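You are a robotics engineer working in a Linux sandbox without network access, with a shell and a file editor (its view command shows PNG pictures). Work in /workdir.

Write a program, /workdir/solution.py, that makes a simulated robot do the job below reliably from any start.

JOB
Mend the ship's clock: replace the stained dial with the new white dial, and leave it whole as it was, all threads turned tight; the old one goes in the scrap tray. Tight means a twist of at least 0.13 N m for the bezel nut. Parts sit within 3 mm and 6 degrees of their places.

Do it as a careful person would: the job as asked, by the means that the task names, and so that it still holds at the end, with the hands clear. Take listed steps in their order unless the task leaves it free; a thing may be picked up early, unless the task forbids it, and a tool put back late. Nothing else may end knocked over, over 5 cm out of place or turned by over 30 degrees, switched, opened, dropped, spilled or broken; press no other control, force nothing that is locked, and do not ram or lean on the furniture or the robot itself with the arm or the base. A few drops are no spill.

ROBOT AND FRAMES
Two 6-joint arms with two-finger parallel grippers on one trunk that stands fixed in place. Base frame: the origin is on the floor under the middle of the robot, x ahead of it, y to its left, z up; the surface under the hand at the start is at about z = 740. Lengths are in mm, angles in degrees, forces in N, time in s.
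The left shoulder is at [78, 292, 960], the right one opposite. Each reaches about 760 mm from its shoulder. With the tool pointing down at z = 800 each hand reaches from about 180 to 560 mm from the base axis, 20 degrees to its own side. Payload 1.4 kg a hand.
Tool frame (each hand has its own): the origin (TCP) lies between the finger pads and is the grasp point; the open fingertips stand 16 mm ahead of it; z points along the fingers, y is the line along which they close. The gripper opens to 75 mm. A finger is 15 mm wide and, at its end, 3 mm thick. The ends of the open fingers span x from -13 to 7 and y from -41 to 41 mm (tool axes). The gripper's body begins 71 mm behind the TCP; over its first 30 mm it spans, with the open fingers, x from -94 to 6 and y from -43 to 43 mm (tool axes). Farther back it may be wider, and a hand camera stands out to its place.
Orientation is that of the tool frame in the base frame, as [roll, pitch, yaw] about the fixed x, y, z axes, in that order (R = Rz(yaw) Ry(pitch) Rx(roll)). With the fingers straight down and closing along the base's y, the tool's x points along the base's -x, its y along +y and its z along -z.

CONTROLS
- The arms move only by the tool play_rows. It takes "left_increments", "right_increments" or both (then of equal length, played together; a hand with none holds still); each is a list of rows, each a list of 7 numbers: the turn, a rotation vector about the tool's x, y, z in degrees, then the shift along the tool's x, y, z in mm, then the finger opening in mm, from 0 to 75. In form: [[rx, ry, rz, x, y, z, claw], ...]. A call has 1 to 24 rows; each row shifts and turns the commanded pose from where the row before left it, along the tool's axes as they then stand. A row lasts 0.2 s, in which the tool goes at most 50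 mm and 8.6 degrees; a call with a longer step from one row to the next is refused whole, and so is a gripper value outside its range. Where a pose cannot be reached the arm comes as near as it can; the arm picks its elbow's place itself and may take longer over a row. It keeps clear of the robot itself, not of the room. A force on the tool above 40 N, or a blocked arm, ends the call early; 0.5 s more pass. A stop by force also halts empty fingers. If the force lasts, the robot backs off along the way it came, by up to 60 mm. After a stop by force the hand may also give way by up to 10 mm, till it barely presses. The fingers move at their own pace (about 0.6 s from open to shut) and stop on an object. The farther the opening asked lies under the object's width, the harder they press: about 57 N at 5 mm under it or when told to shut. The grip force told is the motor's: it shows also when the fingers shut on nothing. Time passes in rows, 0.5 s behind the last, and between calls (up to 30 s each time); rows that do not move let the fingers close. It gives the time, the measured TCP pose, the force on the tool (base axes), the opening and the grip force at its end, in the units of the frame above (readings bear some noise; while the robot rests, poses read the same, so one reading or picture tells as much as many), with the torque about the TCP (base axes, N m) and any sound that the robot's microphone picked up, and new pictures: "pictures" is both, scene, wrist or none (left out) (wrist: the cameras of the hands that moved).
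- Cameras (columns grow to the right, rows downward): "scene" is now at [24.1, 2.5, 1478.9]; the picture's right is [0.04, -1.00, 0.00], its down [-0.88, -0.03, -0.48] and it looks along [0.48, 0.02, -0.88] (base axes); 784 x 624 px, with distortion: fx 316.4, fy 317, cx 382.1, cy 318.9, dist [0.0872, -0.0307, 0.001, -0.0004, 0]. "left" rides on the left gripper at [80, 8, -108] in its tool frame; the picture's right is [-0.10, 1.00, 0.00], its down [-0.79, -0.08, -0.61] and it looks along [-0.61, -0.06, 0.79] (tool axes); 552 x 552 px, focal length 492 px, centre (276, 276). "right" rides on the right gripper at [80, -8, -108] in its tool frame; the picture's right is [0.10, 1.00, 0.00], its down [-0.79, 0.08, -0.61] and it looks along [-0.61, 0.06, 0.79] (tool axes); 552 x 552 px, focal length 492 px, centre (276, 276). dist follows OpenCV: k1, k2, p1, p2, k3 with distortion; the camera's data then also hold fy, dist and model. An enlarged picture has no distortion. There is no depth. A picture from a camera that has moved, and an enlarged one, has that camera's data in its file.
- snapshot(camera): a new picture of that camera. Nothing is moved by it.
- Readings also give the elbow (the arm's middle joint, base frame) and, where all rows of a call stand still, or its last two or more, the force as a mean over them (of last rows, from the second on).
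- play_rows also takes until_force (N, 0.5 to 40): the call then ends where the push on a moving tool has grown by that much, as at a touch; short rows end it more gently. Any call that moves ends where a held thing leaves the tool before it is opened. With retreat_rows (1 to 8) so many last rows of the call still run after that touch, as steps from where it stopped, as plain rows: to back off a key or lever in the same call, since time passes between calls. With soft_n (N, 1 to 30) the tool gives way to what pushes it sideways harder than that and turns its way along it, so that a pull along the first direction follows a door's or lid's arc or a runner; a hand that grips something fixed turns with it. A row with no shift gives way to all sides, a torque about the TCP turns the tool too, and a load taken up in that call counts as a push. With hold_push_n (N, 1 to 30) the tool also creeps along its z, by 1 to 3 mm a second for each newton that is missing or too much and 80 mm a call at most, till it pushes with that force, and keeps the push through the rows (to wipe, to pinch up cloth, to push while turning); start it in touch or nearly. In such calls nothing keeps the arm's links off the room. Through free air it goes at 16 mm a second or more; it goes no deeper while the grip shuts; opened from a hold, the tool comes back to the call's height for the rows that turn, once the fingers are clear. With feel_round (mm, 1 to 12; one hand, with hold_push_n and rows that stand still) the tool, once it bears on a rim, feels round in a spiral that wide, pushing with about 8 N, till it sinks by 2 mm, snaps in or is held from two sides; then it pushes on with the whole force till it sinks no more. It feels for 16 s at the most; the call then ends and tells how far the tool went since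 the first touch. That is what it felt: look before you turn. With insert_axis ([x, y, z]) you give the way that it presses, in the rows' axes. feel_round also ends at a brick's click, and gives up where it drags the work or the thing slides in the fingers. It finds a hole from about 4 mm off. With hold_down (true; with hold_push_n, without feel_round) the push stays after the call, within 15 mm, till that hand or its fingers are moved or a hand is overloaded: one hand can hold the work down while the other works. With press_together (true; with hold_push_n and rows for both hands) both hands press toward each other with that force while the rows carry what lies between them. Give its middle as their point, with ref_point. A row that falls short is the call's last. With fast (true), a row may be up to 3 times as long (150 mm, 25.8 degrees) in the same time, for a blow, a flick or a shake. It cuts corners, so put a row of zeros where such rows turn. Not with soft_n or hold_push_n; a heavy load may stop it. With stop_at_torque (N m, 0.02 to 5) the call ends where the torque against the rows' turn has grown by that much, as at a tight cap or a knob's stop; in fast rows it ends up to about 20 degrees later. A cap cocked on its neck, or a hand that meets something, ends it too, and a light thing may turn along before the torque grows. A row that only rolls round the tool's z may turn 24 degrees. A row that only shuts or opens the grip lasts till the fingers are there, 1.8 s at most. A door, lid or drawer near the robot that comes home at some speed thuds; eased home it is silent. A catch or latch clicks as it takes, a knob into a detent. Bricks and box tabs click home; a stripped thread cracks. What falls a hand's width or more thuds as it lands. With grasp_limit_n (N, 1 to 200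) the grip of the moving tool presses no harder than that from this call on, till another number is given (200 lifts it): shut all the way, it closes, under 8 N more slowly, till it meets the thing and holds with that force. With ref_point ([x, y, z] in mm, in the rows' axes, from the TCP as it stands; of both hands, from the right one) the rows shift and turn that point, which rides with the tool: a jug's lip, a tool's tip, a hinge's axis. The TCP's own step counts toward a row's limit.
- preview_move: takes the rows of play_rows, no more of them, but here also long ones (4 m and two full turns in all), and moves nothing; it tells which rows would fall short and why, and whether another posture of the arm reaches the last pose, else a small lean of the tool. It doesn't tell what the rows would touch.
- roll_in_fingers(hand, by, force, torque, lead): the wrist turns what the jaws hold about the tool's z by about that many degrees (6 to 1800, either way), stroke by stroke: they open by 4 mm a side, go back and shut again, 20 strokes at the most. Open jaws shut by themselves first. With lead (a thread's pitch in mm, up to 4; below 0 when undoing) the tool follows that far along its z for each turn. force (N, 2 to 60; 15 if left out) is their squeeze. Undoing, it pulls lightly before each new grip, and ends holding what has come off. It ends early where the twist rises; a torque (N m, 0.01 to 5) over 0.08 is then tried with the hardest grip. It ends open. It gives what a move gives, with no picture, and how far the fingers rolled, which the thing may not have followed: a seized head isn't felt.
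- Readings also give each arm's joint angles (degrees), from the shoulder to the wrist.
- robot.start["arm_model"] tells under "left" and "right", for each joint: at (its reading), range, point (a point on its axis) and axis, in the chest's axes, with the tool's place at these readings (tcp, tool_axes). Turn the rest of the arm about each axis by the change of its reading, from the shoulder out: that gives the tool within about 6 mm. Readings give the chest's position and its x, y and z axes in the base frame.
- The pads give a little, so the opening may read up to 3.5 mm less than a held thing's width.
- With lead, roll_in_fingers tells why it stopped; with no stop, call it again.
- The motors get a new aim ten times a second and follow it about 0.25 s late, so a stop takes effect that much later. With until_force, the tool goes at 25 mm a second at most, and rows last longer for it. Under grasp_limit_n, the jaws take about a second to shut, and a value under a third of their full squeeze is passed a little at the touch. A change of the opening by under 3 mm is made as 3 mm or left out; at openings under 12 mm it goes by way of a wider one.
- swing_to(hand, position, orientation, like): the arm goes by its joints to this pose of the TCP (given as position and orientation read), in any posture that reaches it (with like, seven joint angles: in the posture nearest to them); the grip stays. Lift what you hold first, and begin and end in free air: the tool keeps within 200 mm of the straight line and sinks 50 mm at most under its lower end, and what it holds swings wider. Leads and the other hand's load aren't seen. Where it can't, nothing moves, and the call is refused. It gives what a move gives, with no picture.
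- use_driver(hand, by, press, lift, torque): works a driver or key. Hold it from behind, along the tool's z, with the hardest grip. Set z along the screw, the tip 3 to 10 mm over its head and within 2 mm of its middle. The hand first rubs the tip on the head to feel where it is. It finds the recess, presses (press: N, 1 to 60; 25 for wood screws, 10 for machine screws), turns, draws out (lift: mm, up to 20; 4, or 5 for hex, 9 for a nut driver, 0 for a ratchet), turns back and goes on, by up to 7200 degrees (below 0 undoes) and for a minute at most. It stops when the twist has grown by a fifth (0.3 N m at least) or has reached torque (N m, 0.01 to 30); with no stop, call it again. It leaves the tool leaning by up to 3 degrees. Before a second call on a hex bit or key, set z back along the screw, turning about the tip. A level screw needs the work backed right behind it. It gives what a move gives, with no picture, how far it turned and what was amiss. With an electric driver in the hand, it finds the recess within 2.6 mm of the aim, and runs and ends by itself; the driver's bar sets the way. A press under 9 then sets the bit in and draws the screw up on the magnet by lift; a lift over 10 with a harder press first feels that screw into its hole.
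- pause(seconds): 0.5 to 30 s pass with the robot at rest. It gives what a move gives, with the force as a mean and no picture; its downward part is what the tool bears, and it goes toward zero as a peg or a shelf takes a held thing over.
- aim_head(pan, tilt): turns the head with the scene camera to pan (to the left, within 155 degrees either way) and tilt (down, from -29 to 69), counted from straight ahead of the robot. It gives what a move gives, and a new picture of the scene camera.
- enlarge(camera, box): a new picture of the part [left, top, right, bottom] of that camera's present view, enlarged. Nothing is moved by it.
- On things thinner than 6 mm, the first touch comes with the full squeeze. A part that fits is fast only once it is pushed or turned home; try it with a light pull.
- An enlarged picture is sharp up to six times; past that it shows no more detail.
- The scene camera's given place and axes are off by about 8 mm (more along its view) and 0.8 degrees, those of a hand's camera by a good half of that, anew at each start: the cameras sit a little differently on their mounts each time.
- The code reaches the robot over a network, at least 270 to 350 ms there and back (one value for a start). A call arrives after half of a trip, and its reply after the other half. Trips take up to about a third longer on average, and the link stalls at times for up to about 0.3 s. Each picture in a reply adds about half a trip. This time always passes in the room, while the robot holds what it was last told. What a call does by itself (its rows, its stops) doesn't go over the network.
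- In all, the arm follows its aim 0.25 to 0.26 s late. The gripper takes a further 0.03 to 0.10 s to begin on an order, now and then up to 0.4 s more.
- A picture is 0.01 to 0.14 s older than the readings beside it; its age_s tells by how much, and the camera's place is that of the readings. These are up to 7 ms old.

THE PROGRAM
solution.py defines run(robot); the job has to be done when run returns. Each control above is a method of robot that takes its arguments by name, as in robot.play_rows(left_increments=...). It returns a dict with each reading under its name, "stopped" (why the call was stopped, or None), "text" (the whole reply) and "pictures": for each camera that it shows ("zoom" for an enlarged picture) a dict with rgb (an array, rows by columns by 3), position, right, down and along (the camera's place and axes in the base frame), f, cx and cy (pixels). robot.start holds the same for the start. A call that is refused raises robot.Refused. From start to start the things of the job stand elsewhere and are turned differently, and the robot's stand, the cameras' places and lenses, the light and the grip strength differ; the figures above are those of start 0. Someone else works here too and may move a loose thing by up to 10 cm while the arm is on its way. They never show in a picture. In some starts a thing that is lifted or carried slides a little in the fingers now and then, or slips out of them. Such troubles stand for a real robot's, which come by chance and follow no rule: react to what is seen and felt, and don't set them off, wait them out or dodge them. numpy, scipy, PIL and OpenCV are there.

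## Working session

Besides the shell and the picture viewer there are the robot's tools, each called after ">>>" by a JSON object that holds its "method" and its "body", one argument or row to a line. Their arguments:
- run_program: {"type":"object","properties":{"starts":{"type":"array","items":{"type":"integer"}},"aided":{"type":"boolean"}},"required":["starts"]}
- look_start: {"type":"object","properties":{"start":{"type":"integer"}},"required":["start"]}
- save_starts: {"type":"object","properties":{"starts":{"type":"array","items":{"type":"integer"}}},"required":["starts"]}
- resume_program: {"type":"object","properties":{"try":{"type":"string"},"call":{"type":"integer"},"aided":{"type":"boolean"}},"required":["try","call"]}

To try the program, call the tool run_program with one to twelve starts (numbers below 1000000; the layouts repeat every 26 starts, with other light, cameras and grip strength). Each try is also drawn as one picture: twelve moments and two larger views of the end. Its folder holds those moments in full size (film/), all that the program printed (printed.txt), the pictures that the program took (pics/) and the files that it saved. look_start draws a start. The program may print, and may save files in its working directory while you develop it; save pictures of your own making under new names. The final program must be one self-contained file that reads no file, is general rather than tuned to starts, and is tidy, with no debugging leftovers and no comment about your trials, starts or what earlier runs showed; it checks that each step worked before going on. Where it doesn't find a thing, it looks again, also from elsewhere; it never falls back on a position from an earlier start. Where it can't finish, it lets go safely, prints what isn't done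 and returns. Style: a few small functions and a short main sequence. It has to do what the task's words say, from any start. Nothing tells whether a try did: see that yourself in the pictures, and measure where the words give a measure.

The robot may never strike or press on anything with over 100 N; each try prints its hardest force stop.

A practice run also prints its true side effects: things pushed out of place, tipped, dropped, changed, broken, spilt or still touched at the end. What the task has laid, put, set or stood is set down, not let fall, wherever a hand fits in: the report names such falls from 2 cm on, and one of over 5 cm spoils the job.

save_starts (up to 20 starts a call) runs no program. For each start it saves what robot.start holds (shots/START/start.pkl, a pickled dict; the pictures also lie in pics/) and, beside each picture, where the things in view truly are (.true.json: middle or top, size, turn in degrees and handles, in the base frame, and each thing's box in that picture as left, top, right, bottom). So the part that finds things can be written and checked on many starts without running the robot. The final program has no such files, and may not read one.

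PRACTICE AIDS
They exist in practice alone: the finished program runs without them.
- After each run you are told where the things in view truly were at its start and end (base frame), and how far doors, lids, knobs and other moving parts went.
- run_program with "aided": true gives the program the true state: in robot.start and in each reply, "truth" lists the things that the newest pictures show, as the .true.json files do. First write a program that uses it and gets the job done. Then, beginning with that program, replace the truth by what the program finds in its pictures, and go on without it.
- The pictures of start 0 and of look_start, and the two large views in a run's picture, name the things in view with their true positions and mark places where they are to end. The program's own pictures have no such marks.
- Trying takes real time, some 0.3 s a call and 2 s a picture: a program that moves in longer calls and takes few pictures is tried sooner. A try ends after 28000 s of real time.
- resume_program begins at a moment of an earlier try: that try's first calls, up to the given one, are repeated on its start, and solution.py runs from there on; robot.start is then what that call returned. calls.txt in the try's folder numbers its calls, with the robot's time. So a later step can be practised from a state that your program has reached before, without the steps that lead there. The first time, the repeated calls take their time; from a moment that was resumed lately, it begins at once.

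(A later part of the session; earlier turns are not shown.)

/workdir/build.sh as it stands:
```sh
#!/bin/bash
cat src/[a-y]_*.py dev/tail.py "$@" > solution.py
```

```bash
cd /workdir && cat src/f_job.py
```

```text
# ---------------------------------------------------------------- the parts

PITCH, THREAD = 0.8, 5.0  # of a stud; above its thread it ends in a plain tip


class Part:
    """A loose thing. Its pose is None while it sits at home in the clock."""

    def __init__(self, name, shape, size, turns=(0,), home=None, rise=0, width=0, grips=(), marks=((0, 0, 0),), slack=2.0):
        self.name, self.shape, self.size, self.turns, self.home = name, shape, size, turns, home
        self.rise = rise  # this far over its home it meets the studs or the arbor
        self.width, self.opening = width, width + 11
        self.places = grips  # for the fingertips: x, y, z, heading
        self.marks, self.slack = np.array(marks), slack  # it is down when these points are within slack of their height
        self.out = 0.0  # a nut stands this far up its thread
        self.pose = self.arm = self.held = None

    def grips(self, lean):
        return [tips_at((x, y, z + lean / 12), heading, lean) for x, y, z, heading in self.places]

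    def gripped(self):
        return self.arm is not None and abs(self.arm.width - self.width) < min(3, 0.6 * self.width)


def make_parts():
    by_rim = [(*polar(46.5, a), 3.5, a + side) for a in range(0, 360, 10) if abs(a - 90) > 15 for side in (-90, 90)]
    by_wall = [(*polar(56.7, a + side * off), 26, a + side * (off + 90)) for a in POST_ANGLES for side in (-1, 1) for off in (30, 45)]
    by_hub, by_knurl = [(0, 0, 2.5, a) for a in (0, 180)], [(0, 0, 4, a) for a in range(0, 360, 20)]
    round_rim, blade = [(*polar(48, a), 0) for a in range(0, 360, 90)], [(0, 0, 0), (25, 0, 0)]
    return ([Part(name, DIAL, 52, [0], up(44), 18, 3, by_rim, round_rim) for name in ('stained dial', 'white dial')]
            + [Part('hour hand', HOUR, 30, range(-180, 180, 15), flat(0, 0, 47, 145), 15, 12, by_hub, blade, 4.5),
               Part('minute hand', MINUTE, 41, range(-180, 180, 10), flat(0, 0, 56, 30), 6, 12, by_hub, blade, 3.5),
               Part('bezel', BEZEL, 80, range(-60, 60, 8), up(44), 16, 6.5, by_wall, round_rim, 3)]
            + [Part('bezel nut', NUT, 10, [0], flat(*post, 76), 5, 19, by_knurl) for post in POSTS])


LEANS = (0, 8, 16, 24, 32)


class Bench:
    """The clock, its parts and the tray, and the ways to handle them."""

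    def __init__(self, robot):
        self.robot, self.arms = robot, [Arm(robot, side) for side in ('left', 'right')]
        self.parts, self.tray = make_parts(), Part('scrap tray', TRAY, 105, range(-45, 45, 8))
        self.old, self.new, self.hour, self.minute, self.bezel, *self.nuts = self.parts
        self.clock = self.table = self.berth = self.clutter = None
        self.correction = np.eye(4)  # of the scene camera's place

    # ------------------------------------------------------------ knowing where things are

    def pose(self, part):
        return self.clock @ up(part.out) @ part.home if part.pose is None else part.pose

    def outline(self):
        return sum((part.shape.placed(up(part.out) @ part.home) for part in self.parts if part.pose is None), CASE)

    def loose(self, but=None):
        return [part for part in (*self.parts, self.tray) if part.pose is not None and part is not but]

    def nearest(self, pose):
        return sorted(self.arms, key=lambda arm: norm(arm.base - pose[:2, 3]))

    def retire(self, but=None):
        """Take the arms out of the way."""
        for arm in self.arms:
            rest = tips_at((280, 370 * np.sign(arm.base[1]), 975), 0)
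            if arm is not but and norm(arm.pose()[:3, 3] - rest[:3, 3]) > 40:
                arm.travel(rest)

    def survey(self):
        self.retire()
        self.table = Survey(self.robot, self.correction)
        return self.table

    def begin(self, pan, tilt):
        """Find the things, and fit each arm to the clock."""
        self.retire()
        self.robot.aim_head(pan=pan, tilt=tilt)
        self.correction, self.new.pose = np.eye(4), np.eye(4)
        table = self.survey()
        clock = table.find(self.outline(), table.disc(table.brass, 80, 120), range(0, 360, 8), 45)
        blades = np.vstack([apply(hand.home, np.linspace((8, 0, 1), (28, 0, 1))) for hand in (self.hour, self.minute)])
        self.clock = max((clock @ flat(0, 0, 0, a) for a in (0, 120, 240)), key=lambda T: table.blueness(apply(T, blades)))
        for arm, loose in zip(self.nearest(clock), ((8, 2), (0.5, 0.3))):
            self.meet(arm, loose)
        self.correction = frame(self.clock[:3, 3] - clock[:3, 3])
        table = self.survey()
        self.tray.pose = table.find(TRAY, table.disc(table.red, 65, 110), range(0, 90, 10), 20)
        self.new.pose = table.find(DIAL, table.disc(table.white & ~table.leaflets, 40, 56), [0], 15)
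        self.clutter = (margin_of(~table.things) < 10) & ~near(self.tray.pose, 120) & ~near(self.new.pose, 70)
        self.berth = self.plan(self.bezel, self.spots(self.bezel))

    def meet(self, arm, loose):
        """Look at the clock from above, however far off the arm's readings are."""
        self.retire(arm)
        out, wrist = arm.outward(self.clock[:, 3]), [(0,) * 6 + (i, j, k) for i in (-3, 0, 3) for j in (-3, 0, 3) for k in (-3, 3)]
        for turn in (0, 30, -30):
            arm.claw = 75
            arm.travel(arm.aloft(tips_at((*(self.clock[:2, 3] - polar(60, out + turn)), SAFE), out + turn, 5)))
            if arm.find_mount() > 0.8:
                clock = arm.sight(arm.look(), self.outline(), self.clock, loose, 2, 45, wrist, 4)
                if clock is not None:
                    self.clock = clock
                    return
        raise Trouble('the clock is not in sight')

    def watch(self, arm, past=None):
        """Look at the clock, maybe past a loose part."""
        view, shape = arm.look(), self.outline()
        if past:
            shape = shape.behind(past.shape.placed(inv(self.clock) @ past.pose))
        clock = arm.sight(view, shape, self.clock)
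        if clock is None:
            clock = arm.sight(view, shape, self.clock, (20, 20), 0.3, 30, [(a,) for a in range(-25, 26, 5)], 3)
        if clock is None:
            raise Trouble('the clock is not in its place')
        self.clock = clock

    def view_of(self, arm, part, guess, span):
        """A picture of what lies near guess, in which other nuts are covered."""
        view = arm.look(apply(guess, part.shape.middle), 2.2 * (part.size + span))
        for nut in self.nuts:
            rim = apply(inv(arm.pose() @ arm.mount) @ self.pose(nut), NUT.edges[:, :3])
            if nut is not part and rim[:, 2].min() > 50:
                view.cover(rim, 8)
        return view

    def found(self, arm, part, view, pose, widest):
        """Take note of a fitted pose; the new dial's turn is read from its face."""
        if part is self.new:
            pose = pose @ flat(0, 0, 0, dial_turn(view, inv(arm.pose() @ arm.mount) @ pose, widest))
        part.pose = pose

    def spy(self, arm, part, span):
        """Look at a thing that lies on the table."""
        guess = flat(*part.pose[:2, 3], TABLE, yaw_of(part.pose))
        view, turns = self.view_of(arm, part, guess, span), part.turns if span > 10 else [0]
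        pose = arm.find(view, part.shape, guess, (span, 6, 1, 60), span, turns, (-5, 0, 5, 10) if len(turns) == 1 else (-3, 4))
        if pose is None:
            raise Trouble(f'the {part.name} is not in its place')
        self.found(arm, part, view, pose, 180 if span > 10 else 10)

    def gauge(self, arm, part):
        """Look at a part that lies in the clock; tells how far it is off its home, or None if it is not there."""
        home = self.clock @ part.home
        view = self.view_of(arm, part, home, 8)
        pose = arm.find(view, part.shape, home, (1, 4, 1.5, 20), 4, heights=(0, 3, 6, 9))
        if pose is None or norm(pose[:2, 3] - home[:2, 3]) > 4:
            return None
        self.found(arm, part, view, pose, 20)
        off = norm(apply(part.pose, part.marks) - apply(home, part.marks), axis=1).max()
        part.pose, part.out = None, float(np.clip(pose[2, 3] - home[2, 3], 0, THREAD)) if part in self.nuts else 0.0
        return off

    def inspect(self, part):
        """Look at how a part sits in the fingers."""
        arm = part.arm
        guess = arm.pose() @ part.held
        view = self.view_of(arm, part, guess, 8)
        pose = arm.find(view, part.shape, guess, (2, 1.5, 4 if part.size > 45 else 1.5, 6), 6, heights=(0, -3, 3))
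        if pose is None or not part.gripped():
            raise Trouble(f'the {part.name} is not in the fingers')
        self.found(arm, part, view, pose, 20)
        part.held = inv(arm.pose()) @ part.pose

    def visit(self, part, place):
        """Look for a thing near a place, from above; tells whether it is there."""
        load = next((other for other in self.parts if other.arm), None)
        arm, last = load.arm if load else self.nearest(place)[0], part.pose
        out = arm.outward(place[:, 3])
        tool = arm.aloft(tips_at((*(place[:2, 3] - polar(40, out)), SAFE), out, 10) @ frame((0, 1.3 * load.held[1, 3] if load else 0, 0)))
        if arm.room(tool) < 1 or self.table.hits_leaflet(apply(tool, hand_points(75))):
            return False
        self.retire(arm)
        arm.claw = 0 if load else 75
        arm.travel(tool)
        part.pose = flat(*place[:3, 3], yaw_of(last))
        try:
            self.spy(arm, part, 45)
        except Trouble:
            part.pose = last
        return part.pose is not last

    def strays(self, part):
        """The places near a lost part where the scene camera sees something unknown."""
        known = sum((near(other.pose, other.size + 12) for other in self.loose(part)), self.clutter | near(self.clock, 85))
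        places = [flat(*PLAN[blob].mean(0)) for blob in blobs(self.survey().things & ~known & near(part.pose, 300))]
        yield from sorted(places, key=lambda place: norm(place[:2, 3] - part.pose[:2, 3]))[:4]

    def in_clock(self, part):
        """Look for a part at its home; tells whether it is there."""
        arm = self.nearest(self.clock)[0]
        self.meet(arm, (3, 3))
        arm.travel(arm.aloft(tips_at(apply(self.clock @ part.home, (0, 0, 0)), arm.outward(self.clock[:, 3]), 5)))
        self.watch(arm)
        return self.gauge(arm, part) is not None

    def seek(self, part):
        """Find a thing: where it last was, in the clock, where the scene camera sees something, or round about."""
        last = part.pose = self.pose(part)
        if self.in_clock(part) if norm(last[:2, 3] - self.clock[:2, 3]) < 85 else self.visit(part, last):
            return
        round_about = [frame((*polar(radius, a), 0)) @ last for radius in (80, 150) for a in range(0, 360, 4800 // radius)]
        if not any(self.visit(part, place) for places in (self.strays(part), round_about) for place in places):
            raise Trouble(f'the {part.name} is lost')

    # ------------------------------------------------------------ planning

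    def obstacles(self, part):
        others = [other.shape.placed(self.pose(other)) for other in (*self.parts, self.tray) if other is not part]
        return sum(others, CASE.placed(self.clock))

    def allows(self, arm, part, tool, spare):
        """Whether the arm can bring its hand to this pose from above, with something to spare."""
        points = apply(tool, hand_points(part.opening))
        return (not self.obstacles(part).holds(points, 1.5 + spare / 4).any() and not self.table.hits_leaflet(points)
                and min(arm.room(tool), arm.room(up(part.rise + 20) @ tool)) > spare)

    def plan(self, part, goals):
        """An arm, a grip and one of goals(arm, grip), such that it can take the part from where it is to there."""
        start = self.pose(part)
        for spare in (12, 3):
            for lean in LEANS:
                options = [(arm, grip) for arm in self.arms for grip in part.grips(lean)]
                for arm, grip in sorted(options, key=lambda option: strain(option[0], start @ option[1])):
                    if self.allows(arm, part, start @ grip, spare):
                        for goal in goals(arm, grip):
                            if self.allows(arm, part, goal @ grip, spare):
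                                return arm, grip, goal
        return None

    def destination(self, part, goals):
        """One of the goals that suits the grip in which a part is held."""
        arm, grip = part.arm, inv(part.held)
        for spare in (12, 1):
            for goal in goals(arm, grip):
                if self.allows(arm, part, goal @ grip, spare):
                    return goal
        raise Trouble(f'there is no place for the {part.name}')

    def spots(self, part):
        """Goals on the free mat near the clock. The bezel's berth is kept free."""
        taken = [(self.clock, 82)] + [(other.pose, min(other.size, 80)) for other in self.loose(part)]
        if self.berth and self.bezel.pose is None and part is not self.bezel:
            taken.append((self.berth[2], 90))
        things = self.table.things & ~near(self.pose(part), part.size + 20 if part.pose is not None else 0)
        room = margin_of((PLAN[..., 0] > 170) & ~sum((near(*circle) for circle in taken), things))[::4, ::4] - part.size
        fits = (room > min(6, 68 - part.size)) & (margin_of(self.table.area)[::4, ::4] > 25)
        places = PLAN[::4, ::4][fits]
        costs = norm(places[:, :2] - self.clock[:2, 3], axis=1) + 12 * np.maximum(0, 30 - room[fits])

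        def goals(arm, grip):
            reach, tried = norm(places[:, :2] - arm.base, axis=1), []
            for place in places[np.argsort(costs + 5 * np.maximum(0, abs(reach - 360) - 80))]:
                if len(tried) < 8 and all(norm(place - other) > 35 for other in tried):
                    tried.append(place)
                    for goal in turned(flat(*place), arm, grip):
                        edges = apply(goal, part.shape.edges[:, :3])
                        if edges[:, 0].min() > 175 and not self.obstacles(part).holds(edges, 8).any():
                            yield goal
        return goals

    # ------------------------------------------------------------ handling

    def take(self, arm, part, grip):
        """Close the fingers on a part."""
        self.retire(arm)
        arm.claw = part.opening
        arm.travel(up(part.rise + 20) @ self.pose(part) @ grip)
        for span, heights in ((25, (14,)), (5, (6, 0))):
            self.watch(arm) if part.pose is None else self.spy(arm, part, span)
            for height in heights:
                arm.ease(up(height) @ self.pose(part) @ grip)
        if part is self.hour and part.pose is None:
            arm.slide(-8)
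        arm.grip(0)
        part.arm, part.held = arm, inv(arm.pose()) @ self.pose(part)
        part.held[1, 3] = inv(grip)[1, 3]
        if not part.gripped():
            raise Trouble(f'the fingers have missed the {part.name}')

    def lift(self, part):
        """Draw a part up, never with the clock's weight. A tight hour hand is prised up: the fingertips rock on the dial."""
        arm, start = part.arm, part.arm.pose()
        for rock in (0, 5, 10, 15, 0):
            gained = arm.pose()[2, 3] - start[2, 3]
            if gained > part.rise + 4:
                part.pose = arm.pose() @ part.held
                return
            if part is self.hour and rock and gained < 3:
                arm.along(up(12) @ start @ frame((7, 0, TIP), (0, -rock * share, 0)) @ frame((-7, 0, -TIP))
                          for share in (0, 0.3, 0.6, 1, 1, 0.5, 0))
            arm.move(up(gained + 22) @ start, 5)
        raise Trouble(f'the {part.name} does not come up')

    def release(self, part):
        """Take the pressure off, open and rise."""
        arm = part.arm
        part.pose = arm.pose() @ part.held
        arm.toward(up(-1) @ arm.pose(), 12)
        arm.wait(2)
        arm.grip(part.opening)
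        part.arm = None
        arm.move(up(20) @ arm.pose(), 8)

    def set_down(self, part, goal):
        part.arm.toward(up(12) @ goal @ inv(part.held), 8)
        part.arm.move(up(-10) @ goal @ inv(part.held), 3)
        self.release(part)

    def lay(self, part, goal):
        """Carry a part to goal and set it down there."""
        arm = part.arm
        arm.travel(up(30) @ goal @ inv(part.held))
        self.inspect(part)
        self.set_down(part, goal)
        self.spy(arm, part, 8)

    def height(self, part):
        """How far a held part stands over its home, at the most."""
        return (apply(inv(self.clock @ part.home) @ part.arm.pose() @ part.held, part.marks) - part.marks)[:, 2].max() - part.out

    def hover(self, part, goal):
        """Bring a held part over the studs or the arbor, and line it up with goal (clock frame)."""
        arm = part.arm
        arm.travel(self.clock @ up(part.rise + 20) @ goal @ inv(part.held))
        for gaps in ((10,), (6, 3)):
            self.inspect(part)
            self.watch(arm, part)
            for gap in gaps:
                arm.ease(self.clock @ up(part.rise + gap) @ goal @ inv(part.held), part.held[:3, 3])

    def lower(self, part, goal):
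        """Let a hovering part down in short steps. Where it stands on an edge, it is rubbed round till it drops."""
        arm = part.arm
        lead, shift, stalled = arm.aimed() - arm.q, np.zeros(3), False
        for _ in range(16):
            before = self.height(part)
            arm.along((self.clock @ frame(shift) @ up(before - depth) @ goal @ inv(part.held) for depth in (2, 4.5, 7, 7)), lead)
            if stalled:
                arm.rub()
            arm.go()
            rubbed, stalled = stalled, before - self.height(part) < 4
            if stalled:
                self.inspect(part)
                self.watch(arm, part)
                if self.height(part) < part.slack:
                    return
            if rubbed and stalled:
                shift[:2] += 0.7 * (goal - inv(self.clock) @ part.pose)[:2, 3]
        raise Trouble(f'the {part.name} does not go home')

    def press(self, part):
        """Push a clock hand on till it snaps."""
        arm = part.arm
        for _ in range(10):
            if 'snap' in arm.heard:
                return
            if arm.reply[arm.side + '_force'][2] < 32:
                arm.slide(-8)
        raise Trouble(f'the {part.name} does not snap on')

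    def seat(self, part, goal):
        """Set a held part into the clock, at goal in its frame."""
        arm = part.arm
        arm.heard = ''
        self.hover(part, goal)
        self.lower(part, goal)
        if part in (self.hour, self.minute):
            self.press(part)
        self.release(part)
        self.watch(arm, part)
        off = self.gauge(arm, part)
        if off is None or (off > 2.5 and part not in self.nuts):
            raise Trouble(f'the {part.name} does not sit right')

    def carry(self, part, goals):
        """Take a part up, with a grip that suits one of the goals."""
        plan = self.plan(part, goals)
        if plan is None:
            raise Trouble(f'no grip serves for the {part.name}')
        self.take(plan[0], part, plan[1])
        self.lift(part)
        self.inspect(part)

    def let_go(self):
        """Set down what is held, and take the hands up out of the work."""
        for part in self.parts:
            if part.gripped():
                try:
                    if part.pose is None or self.height(part) < part.rise + 10:
                        self.lift(part)
                    goal = self.destination(part, self.spots(part))
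                    part.arm.travel(up(30) @ goal @ inv(part.held))
                    self.set_down(part, goal)
                except Trouble:
                    pass
            if part.arm:
                part.pose, part.arm = part.arm.pose() @ part.held, None
        for arm in self.arms:
            if arm.pose()[2, 3] < SAFE:
                arm.toward(arm.pose(), 12)
                arm.wait(2)
                arm.wait(3, max(arm.claw, min(75, arm.width + 11)))
                arm.toward(up(25) @ arm.pose(), 8)
                arm.play(grasp_limit_n=200)


def strain(arm, tool):
    """How awkward a pose is for an arm."""
    return abs(wrap(heading_of(tool) - arm.outward(tool[:, 3]))) + max(0, norm(tool[:2, 3] - arm.base) - 400)


def turned(place, arm, grip):
    """The poses at a place in which a grip faces more or less outward from the arm."""
    return [flat(*place[:3, 3], arm.outward(place[:, 3]) + roll - heading_of(grip)) for roll in (0, 30, -30, 60, -60, 88, -88)]
```

```bash
cd /workdir && cat src/g_nut.py src/h_main.py dev/tail.py dev/x0.py dev/x2.py
```

```text
# ---------------------------------------------------------------- the nuts

HOLD = 6.0  # the fingertips are aimed this far over the foot of a nut that they turn


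class Thread:
    """A nut on its stud, and the strokes of the hand that turns it. Way 1 undoes it, way -1 does it up."""

    def __init__(self, bench, nut):
        self.bench, self.nut = bench, nut
        place, best = bench.clock @ nut.home, 30
        for lean in (0, 6, 10, 15, 20, 26):
            for arm in sorted(bench.arms, key=lambda arm: abs(norm(arm.base - place[:2, 3]) - 330)):
                run = []
                for heading in arm.outward(place[:, 3]) + np.arange(-112, 113, 4) if 228 - 3 * lean > best else ():
                    tool = tips_at(apply(place, (0, 0, HOLD)), heading, lean)
                    run = run + [heading] if bench.allows(arm, nut, tool, 2) else []
                    if 4 * len(run) - 3 * lean > best:
                        best, self.arm, self.lean, self.ends = 4 * len(run) - 3 * lean, arm, lean, (run[0], run[-1])
        if best == 30:
            raise Trouble('a nut is out of reach')
        self.span = self.ends[1] - self.ends[0]

    def tool(self, heading, height=0):
        point = apply(self.bench.clock @ self.nut.home, (0, 0, self.nut.out + HOLD + height))
        return tips_at(point, heading, self.lean)

    def arc(self, way, step=23, height=0):
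        headings = np.linspace(*self.ends[::way], int(self.span / step) + 2)[1:]
        self.arm.along(self.tool(heading, height) for heading in headings)

    def turn(self, way, step=23, height=0):
        self.arm.wait(1, 0)
        self.nut.out = float(np.clip(self.nut.out + way * PITCH * self.span / 360, 0, THREAD))
        self.arc(way, step, height)
        self.arm.wait()

    def back(self, way):
        self.arm.wait(1, self.nut.opening)
        self.arc(-way)

    def approach(self, heading):
        bench, arm = self.bench, self.arm
        bench.retire(arm)
        arm.claw = self.nut.opening
        arm.travel(self.tool(heading, 28))
        for heights in ((14,), (6, 0)):
            bench.watch(arm)
            for height in heights:
                arm.ease(self.tool(heading, height))

    def comes_off(self, heading):
        """Pull lightly at the gripped nut."""
        arm = self.arm
        arm.go(fast=True)
        before = arm.pose()
        arm.along(self.tool(heading, height) for height in (5, 10, 13, 13))
        arm.go()
        if arm.pose()[2, 3] - before[2, 3] > 4:
            self.nut.arm, self.nut.held = arm, inv(before) @ self.bench.pose(self.nut)
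            return True
        arm.along([self.tool(heading)])
        return False

    def undo(self):
        arm = self.arm
        self.approach(self.ends[0])
        for count in range(int(360 * 12 / self.span)):
            self.turn(1)
            if self.nut.out == THREAD and self.comes_off(self.ends[1]):
                return
            self.back(1)
            arm.go(fast=True)
            if count % 4 == 0:
                self.bench.watch(arm)
        raise Trouble('a nut does not come off')

    def do_up(self):
        arm, nut = self.arm, self.nut
        self.approach(self.ends[1])
        for count in range(int(360 * 12 / self.span)):
            self.turn(-1, height=-4 if nut.out > THREAD - 1 else 0)
            self.back(-1)
            if not arm.play(fast=True, grasp_limit_n=30, stop_at_torque=0.14) and self.tighten():
                return self.verify()
            if count % 4 == 0:
                self.bench.watch(arm)
        raise Trouble('a nut does not come tight')

    def rewind(self):
        """Open, and turn back from wherever a stroke has stopped."""
        arm, (last, first) = self.arm, self.ends
        arm.wait(1, self.nut.opening)
        here = last + (heading_of(arm.pose()) - last + 20) % 360 - 20
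        arm.along(self.tool(heading) for heading in np.linspace(here, first, 11))
        arm.go(fast=True, grasp_limit_n=200)

    def tighten(self):
        """Take a fresh grip and turn slowly; tells whether the nut has come tight."""
        arm, (last, first) = self.arm, self.ends
        self.rewind()
        arm.grip(0)
        arm.along(self.tool(heading) for heading in np.arange(first, max(last, first - 110), -5))
        tight = not arm.play(stop_at_torque=0.25) and 'torque' in arm.reply['stopped']
        self.rewind()
        return tight

    def verify(self):
        """See that the tight nut is down on the bezel."""
        bench, arm, nut = self.bench, self.arm, self.nut
        arm.move(up(25) @ arm.pose(), 8)
        nut.out = 0.0
        bench.watch(arm)
        if bench.gauge(arm, nut) is None or nut.out > 2:
            raise Trouble('a nut is not down on the bezel')
        nut.out = 0.0


# ---------------------------------------------------------------- the steps of the job

def put_aside(bench, part):
    bench.carry(part, bench.spots(part))
    bench.lay(part, bench.destination(part, bench.spots(part)))


def unscrew(bench, nut):
    if nut.pose is None:
        Thread(bench, nut).undo()
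        bench.lift(nut)
        bench.inspect(nut)
        bench.lay(nut, bench.destination(nut, bench.spots(nut)))


def take_off(bench, part):
    if part.pose is None:
        put_aside(bench, part)


def scrap(bench, dial):
    def goals(arm, grip):
        return turned(up(4) @ bench.tray.pose, arm, grip)
    fetch(bench, dial, goals)
    bench.seek(bench.tray)
    bench.lay(dial, bench.destination(dial, goals))
    bench.seek(bench.tray)
    if abs((inv(bench.tray.pose) @ dial.pose)[:2, 3]).max() > 24:
        raise Trouble('the stained dial is not in the tray')


def fetch(bench, part, goals):
    """Take a part up for one of the goals; if no grip serves, by way of another place on the mat."""
    if not bench.plan(part, goals):
        put_aside(bench, part)
    bench.carry(part, goals)


def install(bench, part):
    if part is bench.new and part.pose is not None:
        bench.seek(part)
    fetch(bench, part, lambda arm, grip: [bench.clock @ part.home])
    bench.seat(part, part.home)


def screw_on(bench, nut):
    def goals(arm, grip):
        return turned(bench.clock @ up(THREAD) @ nut.home, arm, grip)
    if nut.pose is not None:
        nut.out = THREAD
        fetch(bench, nut, goals)
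        bench.seat(nut, inv(bench.clock) @ bench.destination(nut, goals))
    Thread(bench, nut).do_up()


def attempt(bench, step, part):
    """Do a step. After a mishap, set down what is held, find the part and try again."""
    for count in range(6):
        try:
            if count:
                bench.let_go()
                bench.seek(part)
            return step(bench, part)
        except (Trouble, bench.robot.Refused) as trouble:
            print(f'{step.__name__}: {trouble}')
    raise Trouble(f'{step.__name__} has failed for the {part.name}')


def look_round(bench):
    for pan, tilt in ((0, 55), (8, 58), (-8, 52)):
        try:
            return bench.begin(pan, tilt)
        except Trouble as trouble:
            print(f'look_round: {trouble}')
    raise Trouble('the things of the job were not found')


def job(bench):
    return ([(unscrew, nut) for nut in bench.nuts] + [(take_off, part) for part in (bench.bezel, bench.minute, bench.hour)]
            + [(scrap, bench.old)] + [(install, part) for part in (bench.new, bench.hour, bench.minute, bench.bezel)]
            + [(screw_on, nut) for nut in bench.nuts])


def run(robot):
    bench = Bench(robot)
    steps = job(bench)
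    try:
        look_round(bench)
        while steps:
            attempt(bench, *steps[0])
            del steps[0]
        print('The clock is mended.')
    except Trouble as trouble:
        print(f'{trouble}. Not done:', ', '.join(f'{step.__name__} ({part.name})' for step, part in steps))
        bench.let_go()
    bench.retire()

# ======== dev harness
import pickle, time, os
np.set_printoptions(precision=2, suppress=True, linewidth=170)
FITS = []
import builtins
LOGF = open('log.txt', 'w')
def print(*a, **k):
    k.pop('flush', 0); builtins.print(*a, **k, file=LOGF, flush=True)
class Rec:
    def __init__(s, robot, replay=None, upto=0):
        s.robot = robot; s.log = []; s.Refused = robot.Refused; s.old = []; s.n = 0
        s.start = robot.start
        if replay:
            s.start, old = pickle.load(open('/workdir/runs/%s/log.pkl' % replay, 'rb'))[:2]
            s.old = old[:upto]
        s.truth = s.start.get('truth'); s.t = 0
    def __getattr__(s, name):
        def f(**k):
            s.n += 1
            if s.n <= len(s.old):
                n0, k0, r0 = s.old[s.n-1]
                assert n0 == name, (s.n, n0, name)
                s.log.append((n0, k0, r0)); r = dict(r0)
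                r['pictures'] = {c: dict(p, rgb=cv2.imdecode(p['rgb'], 1)) for c, p in r0['pictures'].items()}
                if s.n == len(s.old): print('---- live from here')
            else:
                r = getattr(s.robot, name)(**k); r0 = dict(r)
                r0['pictures'] = {c: dict(p, rgb=cv2.imencode('.png', p['rgb'])[1]) for c, p in r['pictures'].items()}
                s.log.append((name, k, r0))
            s.truth = r.get('truth', s.truth); s.t = r.get('time_s', s.t)
            extra = [l for l in r['text'].split('\n') if not l.startswith(('time_s', 'left_', 'right_', 'chest', 'head', 'left joints', 'right joints')) and 'times; it has' not in l and l.strip() and l != 'taken']
            if extra: print('   [%d %s]' % (s.n, name), ' | '.join(extra)[:400])
            return r
        return f
    def save(s):
        pickle.dump((s.start, s.log, FITS), open('log.pkl', 'wb'))
    def true(s, *names):
        return [(x['name'], [int(v) for v in x['centre']], int(x['yaw']), x['tilt']) for x in (s.truth or []) if 'centre' in x and any(n in x['name'] for n in names)]
REC = None
_locate = locate
def locate(view, shape, pose, sigma, span, *a, **k):
    q, x = _locate(view, shape, pose, sigma, span, *a, **k)
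    T = pose(x); E = shape.seen(T); uv = view.project(T, E)[0]
    FITS.append(dict(n=REC.n, q=q, x=x, T=T, T0=pose(0*x), uv=uv.astype(np.float32), ok=view.shows(uv), free=cv2.imencode('.png', view.free)[1], sigma=sigma, span=span))
    print('      fit@%d q=%.2f n=%d' % (REC.n, q, view.shows(uv).sum()), x)
    return q, x
T00 = time.time()
def say(*a): print('[%d %.0fs %.0fr]' % (REC.n, REC.t, time.time()-T00), *a, flush=True)
def st(arm, tag=''):
    P = arm.pose(); r = arm.reply; h = arm.side
    say(tag, 'tip', apply(P, (0, 0, TIP)) - (0, 0, TABLE), 'head %.1f' % heading_of(P), 'z', np.degrees(P[:2, 2]), 'aim-read', arm.aim[:3, 3]-arm.read[:3, 3], 'F', r.get(h+'_mean force', r[h+'_force']), 'T', r[h+'_wrist_torque'], 'w', arm.width, r[h+'_grip_force'])
def run(robot):
    global REC
    REC = Rec(robot, *globals().get('REPLAY', ()))
    import traceback
    try: main(REC)
    except Exception:
        print(traceback.format_exc()); builtins.print(traceback.format_exc()[-300:])
    finally:
        say('end'); REC.save(); builtins.print('calls', REC.n, 'sim', REC.t, 'real', int(time.time()-T00))
def begin(robot):
    left, right = Arm(robot, 'left'), Arm(robot, 'right')
    T = robot.start['truth']
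    c = np.mean([x['centre'] for x in T if x['name'] == 'bezel nut'], 0)
    clock = flat(c[0], c[1], TABLE, T[0]['yaw'])
    right.move(tips_at((280, -330, 960), 0))
    whole = CASE + BEZEL.raised(44) + DIAL.raised(44)
    for k in range(3): whole = whole + on_post(NUT, k, 76)
    a = bearing(c[:2]-left.base)
    left.move(tips_at((*(c[:2]-polar(70, a)), TABLE+150), a))
    v = left.look(); free = v.free.copy(); left.find_mount(v)
    v = left.look()
    clock = left.sight(v, whole, clock, (1, .5), 2, 35, [(0,0,0,0,0,0,i,j,k) for i in (-3,0,3) for j in (-3,0,3) for k in (-3,3)], 4)
    left.move(tips_at((*(c[:2]-polar(35, a)), TABLE+110), a))
    clock = left.sight(left.look(), whole, clock)
    say(left.offset, unframe(clock))
    return left, right, clock, whole, a

LAY = {(380, 77): 0, (487, 65): 1, (390, 77): 2, (390, 44): 3, (324, -9): 4, (368, -29): 5, (273, 100): 6, (362, -40): 7, (373, 98): 8, (407, 48): 9, (367, 73): 10, (319, 55): 11, (440, 74): 12, (452, 47): 13, (269, 45): 14, (321, 9): 15, (494, 72): 16, (489, 79): 17, (434, 115): 18, (399, 22): 19, (435, 73): 20, (452, 8): 21, (370, 48): 22, (353, 31): 23, (351, 113): 24, (381, -36): 25}
def layout(robot):
    c = robot.start['truth'][0]['centre']; return LAY[min(LAY, key=lambda k: abs(k[0]-c[0])+abs(k[1]-c[1]))]
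def tr(*n): say(REC.true(*n))
def rel(part):
    return unframe(inv(B.clock @ up(part.out) @ part.home) @ part.arm.pose() @ part.held)
def trace(cls, *names):
    for name in names:
        def wrapf(f, name=name):
            def g(self, *a, **k):
                r = f(self, *a, **k)
                part = next((x for x in a if isinstance(x, Part)), getattr(self, 'nut', None))
                arm = next((x for x in a if isinstance(x, Arm)), None) or getattr(self, 'arm', None) or (part and part.arm)
                tag = name + ' ' + (part.name if part else '') + (' -> %s' % r if name in ('gauge', 'visit', 'tighten', 'comes_off') else '')
                if part and part.arm: tag += ' rel%s h=%.1f' % (rel(part), B.height(part))
                st(arm, tag) if arm else say(tag)
                return r
            return g
        setattr(cls, name, wrapf(getattr(cls, name)))
trace(Bench, 'take', 'lift', 'release', 'hover', 'lower', 'press', 'gauge', 'visit')
trace(Thread, 'approach', 'comes_off', 'tighten')
_play = Arm.play
def play(self, **k):
    import sys
    n = len(self.rows); ok = _play(self, **k); f = sys._getframe(2); caller = f.f_code.co_name
    if caller == 'slide': f = sys._getframe(3); caller = f.f_code.co_name
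    if caller in ('lower', 'press'): p = f.f_locals['part']; say('  %s rows %d' % (caller, n), rel(p), 'h=%.1f' % B.height(p), 'F', self.reply[self.side+'_force'])
    elif k.get('stop_at_torque') or k.get('fast'): say('  stroke', ok, apply(self.pose(), (0, 0, TIP))-(0, 0, TABLE), '%.0f' % heading_of(self.pose()), self.width, self.reply['stopped'] or '')
    return ok
Arm.play = play
def state(b):
    return dict(parts=[(p.pose, p.out) for p in (*b.parts, b.tray)], b={k: getattr(b, k) for k in ('clock', 'correction', 'clutter')},
                arms=[{k: v for k, v in vars(a).items() if k not in ('robot', 'lens', 'reply')} for a in b.arms], berth=b.berth and b.berth[2],
                table={k: v for k, v in vars(b.table).items() if k != 'view'})
_attempt = attempt; STEP = 0; STATES = {}
def attempt(b, step, part):
    global STEP
    STATES[REC.n] = (STEP, state(b)); pickle.dump(STATES, open('states.pkl', 'wb'))
    say('STEP', STEP, step.__name__, part.name); _attempt(b, step, part); STEP += 1
    say('DONE', [x for x in REC.true(part.name, 'case')], unframe(b.pose(part)))
def main(robot):
    global B, STEP
    if 'RESUME' in globals():
        run_, n = RESUME; now = robot.start; robot.start = pickle.load(open('/workdir/runs/%s/log.pkl' % run_, 'rb'))[0]; robot.n0 = n
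        b = B = Bench(robot); STEP, S = pickle.load(open('/workdir/runs/%s/states.pkl' % run_, 'rb'))[n]
        for p, (p.pose, p.out) in zip((*b.parts, b.tray), S['parts']): pass
        vars(b).update(S['b']); b.berth = (0, 0, S['berth']) if S['berth'] is not None else None
        for a, d in zip(b.arms, S['arms']): vars(a).update(d)
        b.table = Survey.__new__(Survey); vars(b.table).update(S['table'])
    else:
        b = B = Bench(robot); look_round(b); say('begun', unframe(b.clock), [a.offset for a in b.arms]); tr('case', 'white')
    try:
        for step, part in job(b)[STEP:]: attempt(b, step, part)
        say('ALL DONE'); builtins.print('ALL DONE')
    except Trouble as e: say('GAVE UP', e); builtins.print('GAVE UP', e); b.let_go()
    b.retire()
```

```bash
cd /workdir && ./build.sh dev/x0.py dev/x2.py && python -c "import solution"; rm -f log.txt
```

```text
(no output)
```

>>> {"method": "run_program", "body": {
  "starts": [0,8,11,3,6,16],
  "aided": true
}}

```text
start 0: the program ran to its end; ended at 1069 s after 460 calls; force stops 0; side effects: none; picture: runs/020_start0/film.png
truly, at the start (base frame, mm): clock case middle [380.0, 77.0, 783.0], turned -106.0 degrees; white dial middle [629.0, 258.0, 745.0], turned -102.0 degrees; glazed bezel middle [365.0, 81.0, 800.0], turned -106.0 degrees; hour hand middle [382.0, 86.0, 792.0], turned -106.0 degrees; minute hand middle [377.0, 63.0, 800.0], turned -106.0 degrees; bezel nut middle [391.0, 10.0, 822.0], turned -106.0 degrees; bezel nut middle [426.0, 128.0, 822.0], turned -106.0 degrees; bezel nut middle [306.0, 99.0, 822.0], turned -106.0 degrees; stained dial middle [376.0, 78.0, 789.0], turned -106.0 degrees; scrap tray top [480.0, -232.0, 744.0], turned -90.0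 degrees; scrap tray middle [480.0, -232.0, 748.0], turned -90.0 degrees; steel clamp nut middle [280.0, 472.0, 747.0], turned -90.0 degrees; red lock knob middle [338.0, 472.0, 746.0], turned -90.0 degrees; rest saddle middle [417.0, 474.0, 759.0], turned -90.0 degrees; ship clock leaflet middle [719.0, -111.0, 873.0], turned -101.0 degrees; tailstock middle [508.0, 469.0, 780.0], turned -90.0 degrees
truly, at the end (base frame, mm): clock case middle [379.0, 77.0, 783.0], turned -106.0 degrees; white dial middle [376.0, 78.0, 789.0], turned -106.0 degrees; glazed bezel middle [365.0, 81.0, 800.0], turned -106.0 degrees; hour hand middle [382.0, 85.0, 792.0], turned -107.0 degrees; minute hand middle [378.0, 62.0, 800.0], turned -105.0 degrees; bezel nut middle [391.0, 9.0, 822.0], turned 3.0 degrees; bezel nut middle [425.0, 128.0, 822.0], turned 43.0 degrees; bezel nut middle [306.0, 98.0, 822.0], turned 50.0 degrees; stained dial middle [482.0, -237.0, 749.0], turned 150.0 degrees; scrap tray top [480.0, -232.0, 744.0], turned -90.0 degrees; steel clamp nut middle [280.0, 472.0, 747.0], turned -90.0 degrees; red lock knob middle [338.0, 472.0, 746.0], turned -90.0 degrees; rest saddle middle [417.0, 474.0, 759.0], turned -90.0 degrees; tail runner middle [350.0, 582.0, 766.0], turned -90.0 degrees; scrap tray middle [480.0, -232.0, 748.0], turned -90.0 degrees; tailstock middle [508.0, 469.0, 780.0], turned -90.0 degrees
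ALL DONE
calls 460 sim 1068.5 real 3305

start 8: the program ran to its end; ended at 716 s after 305 calls; force stops 0; side effects: none; picture: runs/020_start8/film.png
truly, at the start (base frame, mm): clock case middle [373.0, 98.0, 783.0], turned -56.0 degrees; white dial middle [345.0, 285.0, 745.0], turned 19.0 degrees; glazed bezel middle [360.0, 89.0, 800.0], turned -56.0 degrees; hour hand middle [368.0, 105.0, 792.0], turned -56.0 degrees; minute hand middle [382.0, 87.0, 800.0], turned -56.0 degrees; bezel nut middle [432.0, 63.0, 822.0], turned -56.0 degrees; bezel nut middle [364.0, 165.0, 822.0], turned -56.0 degrees; bezel nut middle [309.0, 55.0, 822.0], turned -56.0 degrees; stained dial middle [370.0, 96.0, 789.0], turned -56.0 degrees; scrap tray top [430.0, -182.0, 744.0], turned -90.0 degrees; scrap tray middle [430.0, -182.0, 748.0], turned -90.0 degrees; ship clock leaflet middle [655.0, 151.0, 873.0], turned -78.0 degrees; red lock knob middle [288.0, 522.0, 746.0], turned -90.0 degrees
truly, at the end (base frame, mm): clock case middle [368.0, 95.0, 783.0], turned -60.0 degrees; white dial middle [365.0, 93.0, 789.0], turned -61.0 degrees; glazed bezel middle [279.0, -62.0, 756.0], turned -86.0 degrees; hour hand middle [265.0, 196.0, 744.0], turned 0.0 degrees; minute hand middle [466.0, 356.0, 744.0], turned -18.0 degrees; bezel nut middle [253.0, 67.0, 746.0], turned 43.0 degrees; bezel nut middle [477.0, 195.0, 746.0], turned 83.0 degrees; bezel nut middle [450.0, 230.0, 746.0], turned 138.0 degrees; stained dial middle [430.0, -188.0, 749.0], turned -145.0 degrees; scrap tray top [430.0, -182.0, 744.0], turned -90.0 degrees; red lock knob middle [288.0, 522.0, 746.0], turned -90.0 degrees; steel clamp nut middle [230.0, 522.0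, 747.0], turned -90.0 degrees; rest saddle middle [367.0, 524.0, 759.0], turned -90.0 degrees; tailstock middle [458.0, 519.0, 780.0], turned -90.0 degrees; tail runner middle [300.0, 632.0, 766.0], turned -90.0 degrees; scrap tray middle [430.0, -182.0, 748.0], turned -90.0 degrees
GAVE UP install has failed for the hour hand
calls 305 sim 715.9 real 2392

start 11: the program ran to its end; ended at 1475 s after 680 calls; force stops 0; side effects: none; picture: runs/020_start11/film.png
truly, at the start (base frame, mm): clock case middle [319.0, 55.0, 783.0], turned -63.0 degrees; white dial middle [438.0, 275.0, 745.0], turned -23.0 degrees; glazed bezel middle [305.0, 48.0, 800.0], turned -63.0 degrees; hour hand middle [315.0, 63.0, 792.0], turned -63.0 degrees; minute hand middle [327.0, 43.0, 800.0], turned -63.0 degrees; bezel nut middle [373.0, 14.0, 822.0], turned -63.0 degrees; bezel nut middle [318.0, 124.0, 822.0], turned -63.0 degrees; bezel nut middle [250.0, 21.0, 822.0], turned -63.0 degrees; stained dial middle [315.0, 54.0, 789.0], turned -63.0 degrees; scrap tray top [430.0, -182.0, 744.0], turned -90.0 degrees; scrap tray middle [430.0, -182.0, 748.0], turned -90.0 degrees; ship clock leaflet middle [703.0, 135.0, 873.0], turned -94.0 degrees
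truly, at the end (base frame, mm): clock case middle [319.0, 56.0, 783.0], turned -63.0 degrees; white dial middle [315.0, 54.0, 789.0], turned -62.0 degrees; glazed bezel middle [305.0, 48.0, 800.0], turned -63.0 degrees; hour hand middle [315.0, 63.0, 792.0], turned -63.0 degrees; minute hand middle [327.0, 44.0, 800.0], turned -62.0 degrees; bezel nut middle [374.0, 15.0, 822.0], turned 64.0 degrees; bezel nut middle [317.0, 124.0, 822.0], turned 70.0 degrees; bezel nut middle [251.0, 20.0, 822.0], turned 131.0 degrees; stained dial middle [438.0, -182.0, 749.0], turned -112.0 degrees; scrap tray top [430.0, -182.0, 744.0], turned -90.0 degrees; red lock knob middle [288.0, 522.0, 746.0], turned -90.0 degrees; steel clamp nut middle [230.0, 522.0, 747.0], turned -90.0 degrees; rest saddle middle [367.0, 524.0, 759.0], turned -90.0 degrees; tail runner middle [300.0, 632.0, 766.0], turned -90.0 degrees; scrap tray middle [430.0, -182.0, 748.0], turned -90.0 degrees; tailstock middle [458.0, 519.0, 780.0], turned -90.0 degrees
ALL DONE
calls 680 sim 1474.8 real 4707

start 3: the program ran to its end; ended at 1175 s after 562 calls; force stops 0; side effects: none; picture: runs/020_start3/film.png
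truly, at the start (base frame, mm): clock case middle [390.0, 44.0, 783.0], turned -43.0 degrees; white dial middle [395.0, 244.0, 745.0], turned 92.0 degrees; glazed bezel middle [380.0, 33.0, 800.0], turned -43.0 degrees; hour hand middle [384.0, 50.0, 792.0], turned -43.0 degrees; minute hand middle [402.0, 36.0, 800.0], turned -43.0 degrees; bezel nut middle [456.0, 24.0, 822.0], turned -43.0 degrees; bezel nut middle [366.0, 108.0, 822.0], turned -43.0 degrees; bezel nut middle [338.0, -12.0, 822.0], turned -43.0 degrees; stained dial middle [388.0, 41.0, 789.0], turned -43.0 degrees; scrap tray top [530.0, -182.0, 744.0], turned -90.0 degrees; scrap tray middle [530.0, -182.0, 748.0], turned -90.0 degrees
truly, at the end (base frame, mm): clock case middle [390.0, 44.0, 783.0], turned -43.0 degrees; white dial middle [388.0, 41.0, 789.0], turned -43.0 degrees; glazed bezel middle [381.0, 32.0, 800.0], turned -43.0 degrees; hour hand middle [384.0, 50.0, 792.0], turned -43.0 degrees; minute hand middle [403.0, 36.0, 800.0], turned -40.0 degrees; bezel nut middle [323.0, 141.0, 746.0], turned 126.0 degrees; bezel nut middle [317.0, -55.0, 746.0], turned 70.0 degrees; bezel nut middle [386.0, -76.0, 746.0], turned 98.0 degrees; stained dial middle [528.0, -186.0, 749.0], turned -56.0 degrees; scrap tray top [530.0, -182.0, 744.0], turned -90.0 degrees; steel clamp nut middle [330.0, 522.0, 747.0], turned -90.0 degrees; red lock knob middle [388.0, 522.0, 746.0], turned -90.0 degrees; rest saddle middle [467.0, 524.0, 759.0], turned -90.0 degrees; tail runner middle [400.0, 632.0, 766.0], turned -90.0 degrees; scrap tray middle [530.0, -182.0, 748.0], turned -90.0 degrees; tailstock middle [558.0, 519.0, 780.0], turned -90.0 degrees
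GAVE UP install has failed for the bezel
calls 562 sim 1174.8 real 3581

start 6: the program ran to its end; ended at 1366 s after 596 calls; force stops 0; side effects: none; picture: runs/020_start6/film.png
truly, at the start (base frame, mm): clock case middle [273.0, 100.0, 783.0], turned -96.0 degrees; white dial middle [399.0, -74.0, 745.0], turned 17.0 degrees; glazed bezel middle [258.0, 102.0, 800.0], turned -96.0 degrees; hour hand middle [274.0, 109.0, 792.0], turned -96.0 degrees; minute hand middle [273.0, 86.0, 800.0], turned -96.0 degrees; bezel nut middle [296.0, 36.0, 822.0], turned -96.0 degrees; bezel nut middle [309.0, 158.0, 822.0], turned -96.0 degrees; bezel nut middle [197.0, 109.0, 822.0], turned -96.0 degrees; stained dial middle [269.0, 101.0, 789.0], turned -96.0 degrees; scrap tray top [430.0, -232.0, 744.0], turned -90.0 degrees; red lock knob middle [288.0, 472.0, 746.0], turned -90.0 degrees; rest saddle middle [366.0, 474.0, 759.0], turned -90.0 degrees; steel clamp nut middle [230.0, 472.0, 747.0], turned -90.0 degrees; scrap tray middle [430.0, -232.0, 748.0], turned -90.0 degrees; tailstock middle [458.0, 469.0, 780.0], turned -90.0 degrees; tail runner middle [300.0, 582.0, 766.0], turned -90.0 degrees
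truly, at the end (base frame, mm): clock case middle [272.0, 100.0, 783.0], turned -96.0 degrees; white dial middle [269.0, 100.0, 789.0], turned -96.0 degrees; glazed bezel middle [257.0, 101.0, 800.0], turned -96.0 degrees; hour hand middle [274.0, 108.0, 792.0], turned -106.0 degrees; minute hand middle [273.0, 85.0, 800.0], turned -96.0 degrees; bezel nut middle [296.0, 36.0, 822.0], turned 33.0 degrees; bezel nut middle [308.0, 158.0, 822.0], turned 43.0 degrees; bezel nut middle [196.0, 107.0, 822.0], turned -87.0 degrees; stained dial middle [433.0, -238.0, 749.0], turned -141.0 degrees; scrap tray top [430.0, -232.0, 744.0], turned -90.0 degrees; red lock knob middle [288.0, 472.0, 746.0], turned -90.0 degrees; steel clamp nut middle [230.0, 472.0, 747.0], turned -90.0 degrees; rest saddle middle [366.0, 474.0, 759.0], turned -90.0 degrees; tail runner middle [300.0, 582.0, 766.0], turned -90.0 degrees; tailstock middle [458.0, 469.0, 780.0], turned -90.0 degrees; scrap tray middle [430.0, -232.0, 748.0], turned -90.0 degrees
ALL DONE
calls 596 sim 1365.7 real 4200

start 16: the program ran to its end; ended at 1329 s after 585 calls; force stops 0; side effects: none; picture: runs/020_start16/film.png
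truly, at the start (base frame, mm): clock case middle [494.0, 72.0, 783.0], turned -94.0 degrees; white dial middle [504.0, 300.0, 745.0], turned -66.0 degrees; glazed bezel middle [479.0, 73.0, 800.0], turned -94.0 degrees; minute hand middle [495.0, 57.0, 800.0], turned -94.0 degrees; bezel nut middle [520.0, 8.0, 822.0], turned -94.0 degrees; bezel nut middle [528.0, 131.0, 822.0], turned -94.0 degrees; bezel nut middle [418.0, 77.0, 822.0], turned -94.0 degrees; stained dial middle [490.0, 72.0, 789.0], turned -94.0 degrees; steel clamp nut middle [330.0, 522.0, 747.0], turned -90.0 degrees; red lock knob middle [388.0, 522.0, 746.0], turned -90.0 degrees; scrap tray middle [530.0, -182.0, 748.0], turned -90.0 degrees; rest saddle middle [467.0, 524.0, 759.0], turned -90.0 degrees; tailstock middle [558.0, 519.0, 780.0], turned -90.0 degrees
truly, at the end (base frame, mm): clock case middle [494.0, 72.0, 783.0], turned -93.0 degrees; white dial middle [490.0, 72.0, 789.0], turned -94.0 degrees; glazed bezel middle [478.0, 73.0, 800.0], turned -94.0 degrees; hour hand middle [494.0, 80.0, 792.0], turned -94.0 degrees; minute hand middle [495.0, 57.0, 800.0], turned -92.0 degrees; bezel nut middle [520.0, 9.0, 822.0], turned -55.0 degrees; bezel nut middle [527.0, 131.0, 822.0], turned 77.0 degrees; bezel nut middle [417.0, 76.0, 822.0], turned 60.0 degrees; stained dial middle [529.0, -186.0, 749.0], turned -129.0 degrees; scrap tray top [530.0, -182.0, 744.0], turned -90.0 degrees; steel clamp nut middle [330.0, 522.0, 747.0], turned -90.0 degrees; red lock knob middle [388.0, 522.0, 746.0], turned -90.0 degrees; rest saddle middle [467.0, 524.0, 759.0], turned -90.0 degrees; tail runner middle [400.0, 632.0, 766.0], turned -90.0 degrees; tailstock middle [558.0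, 519.0, 780.0], turned -90.0 degrees; scrap tray middle [530.0, -182.0, 748.0], turned -90.0 degrees
ALL DONE
calls 585 sim 1328.7 real 4110
```

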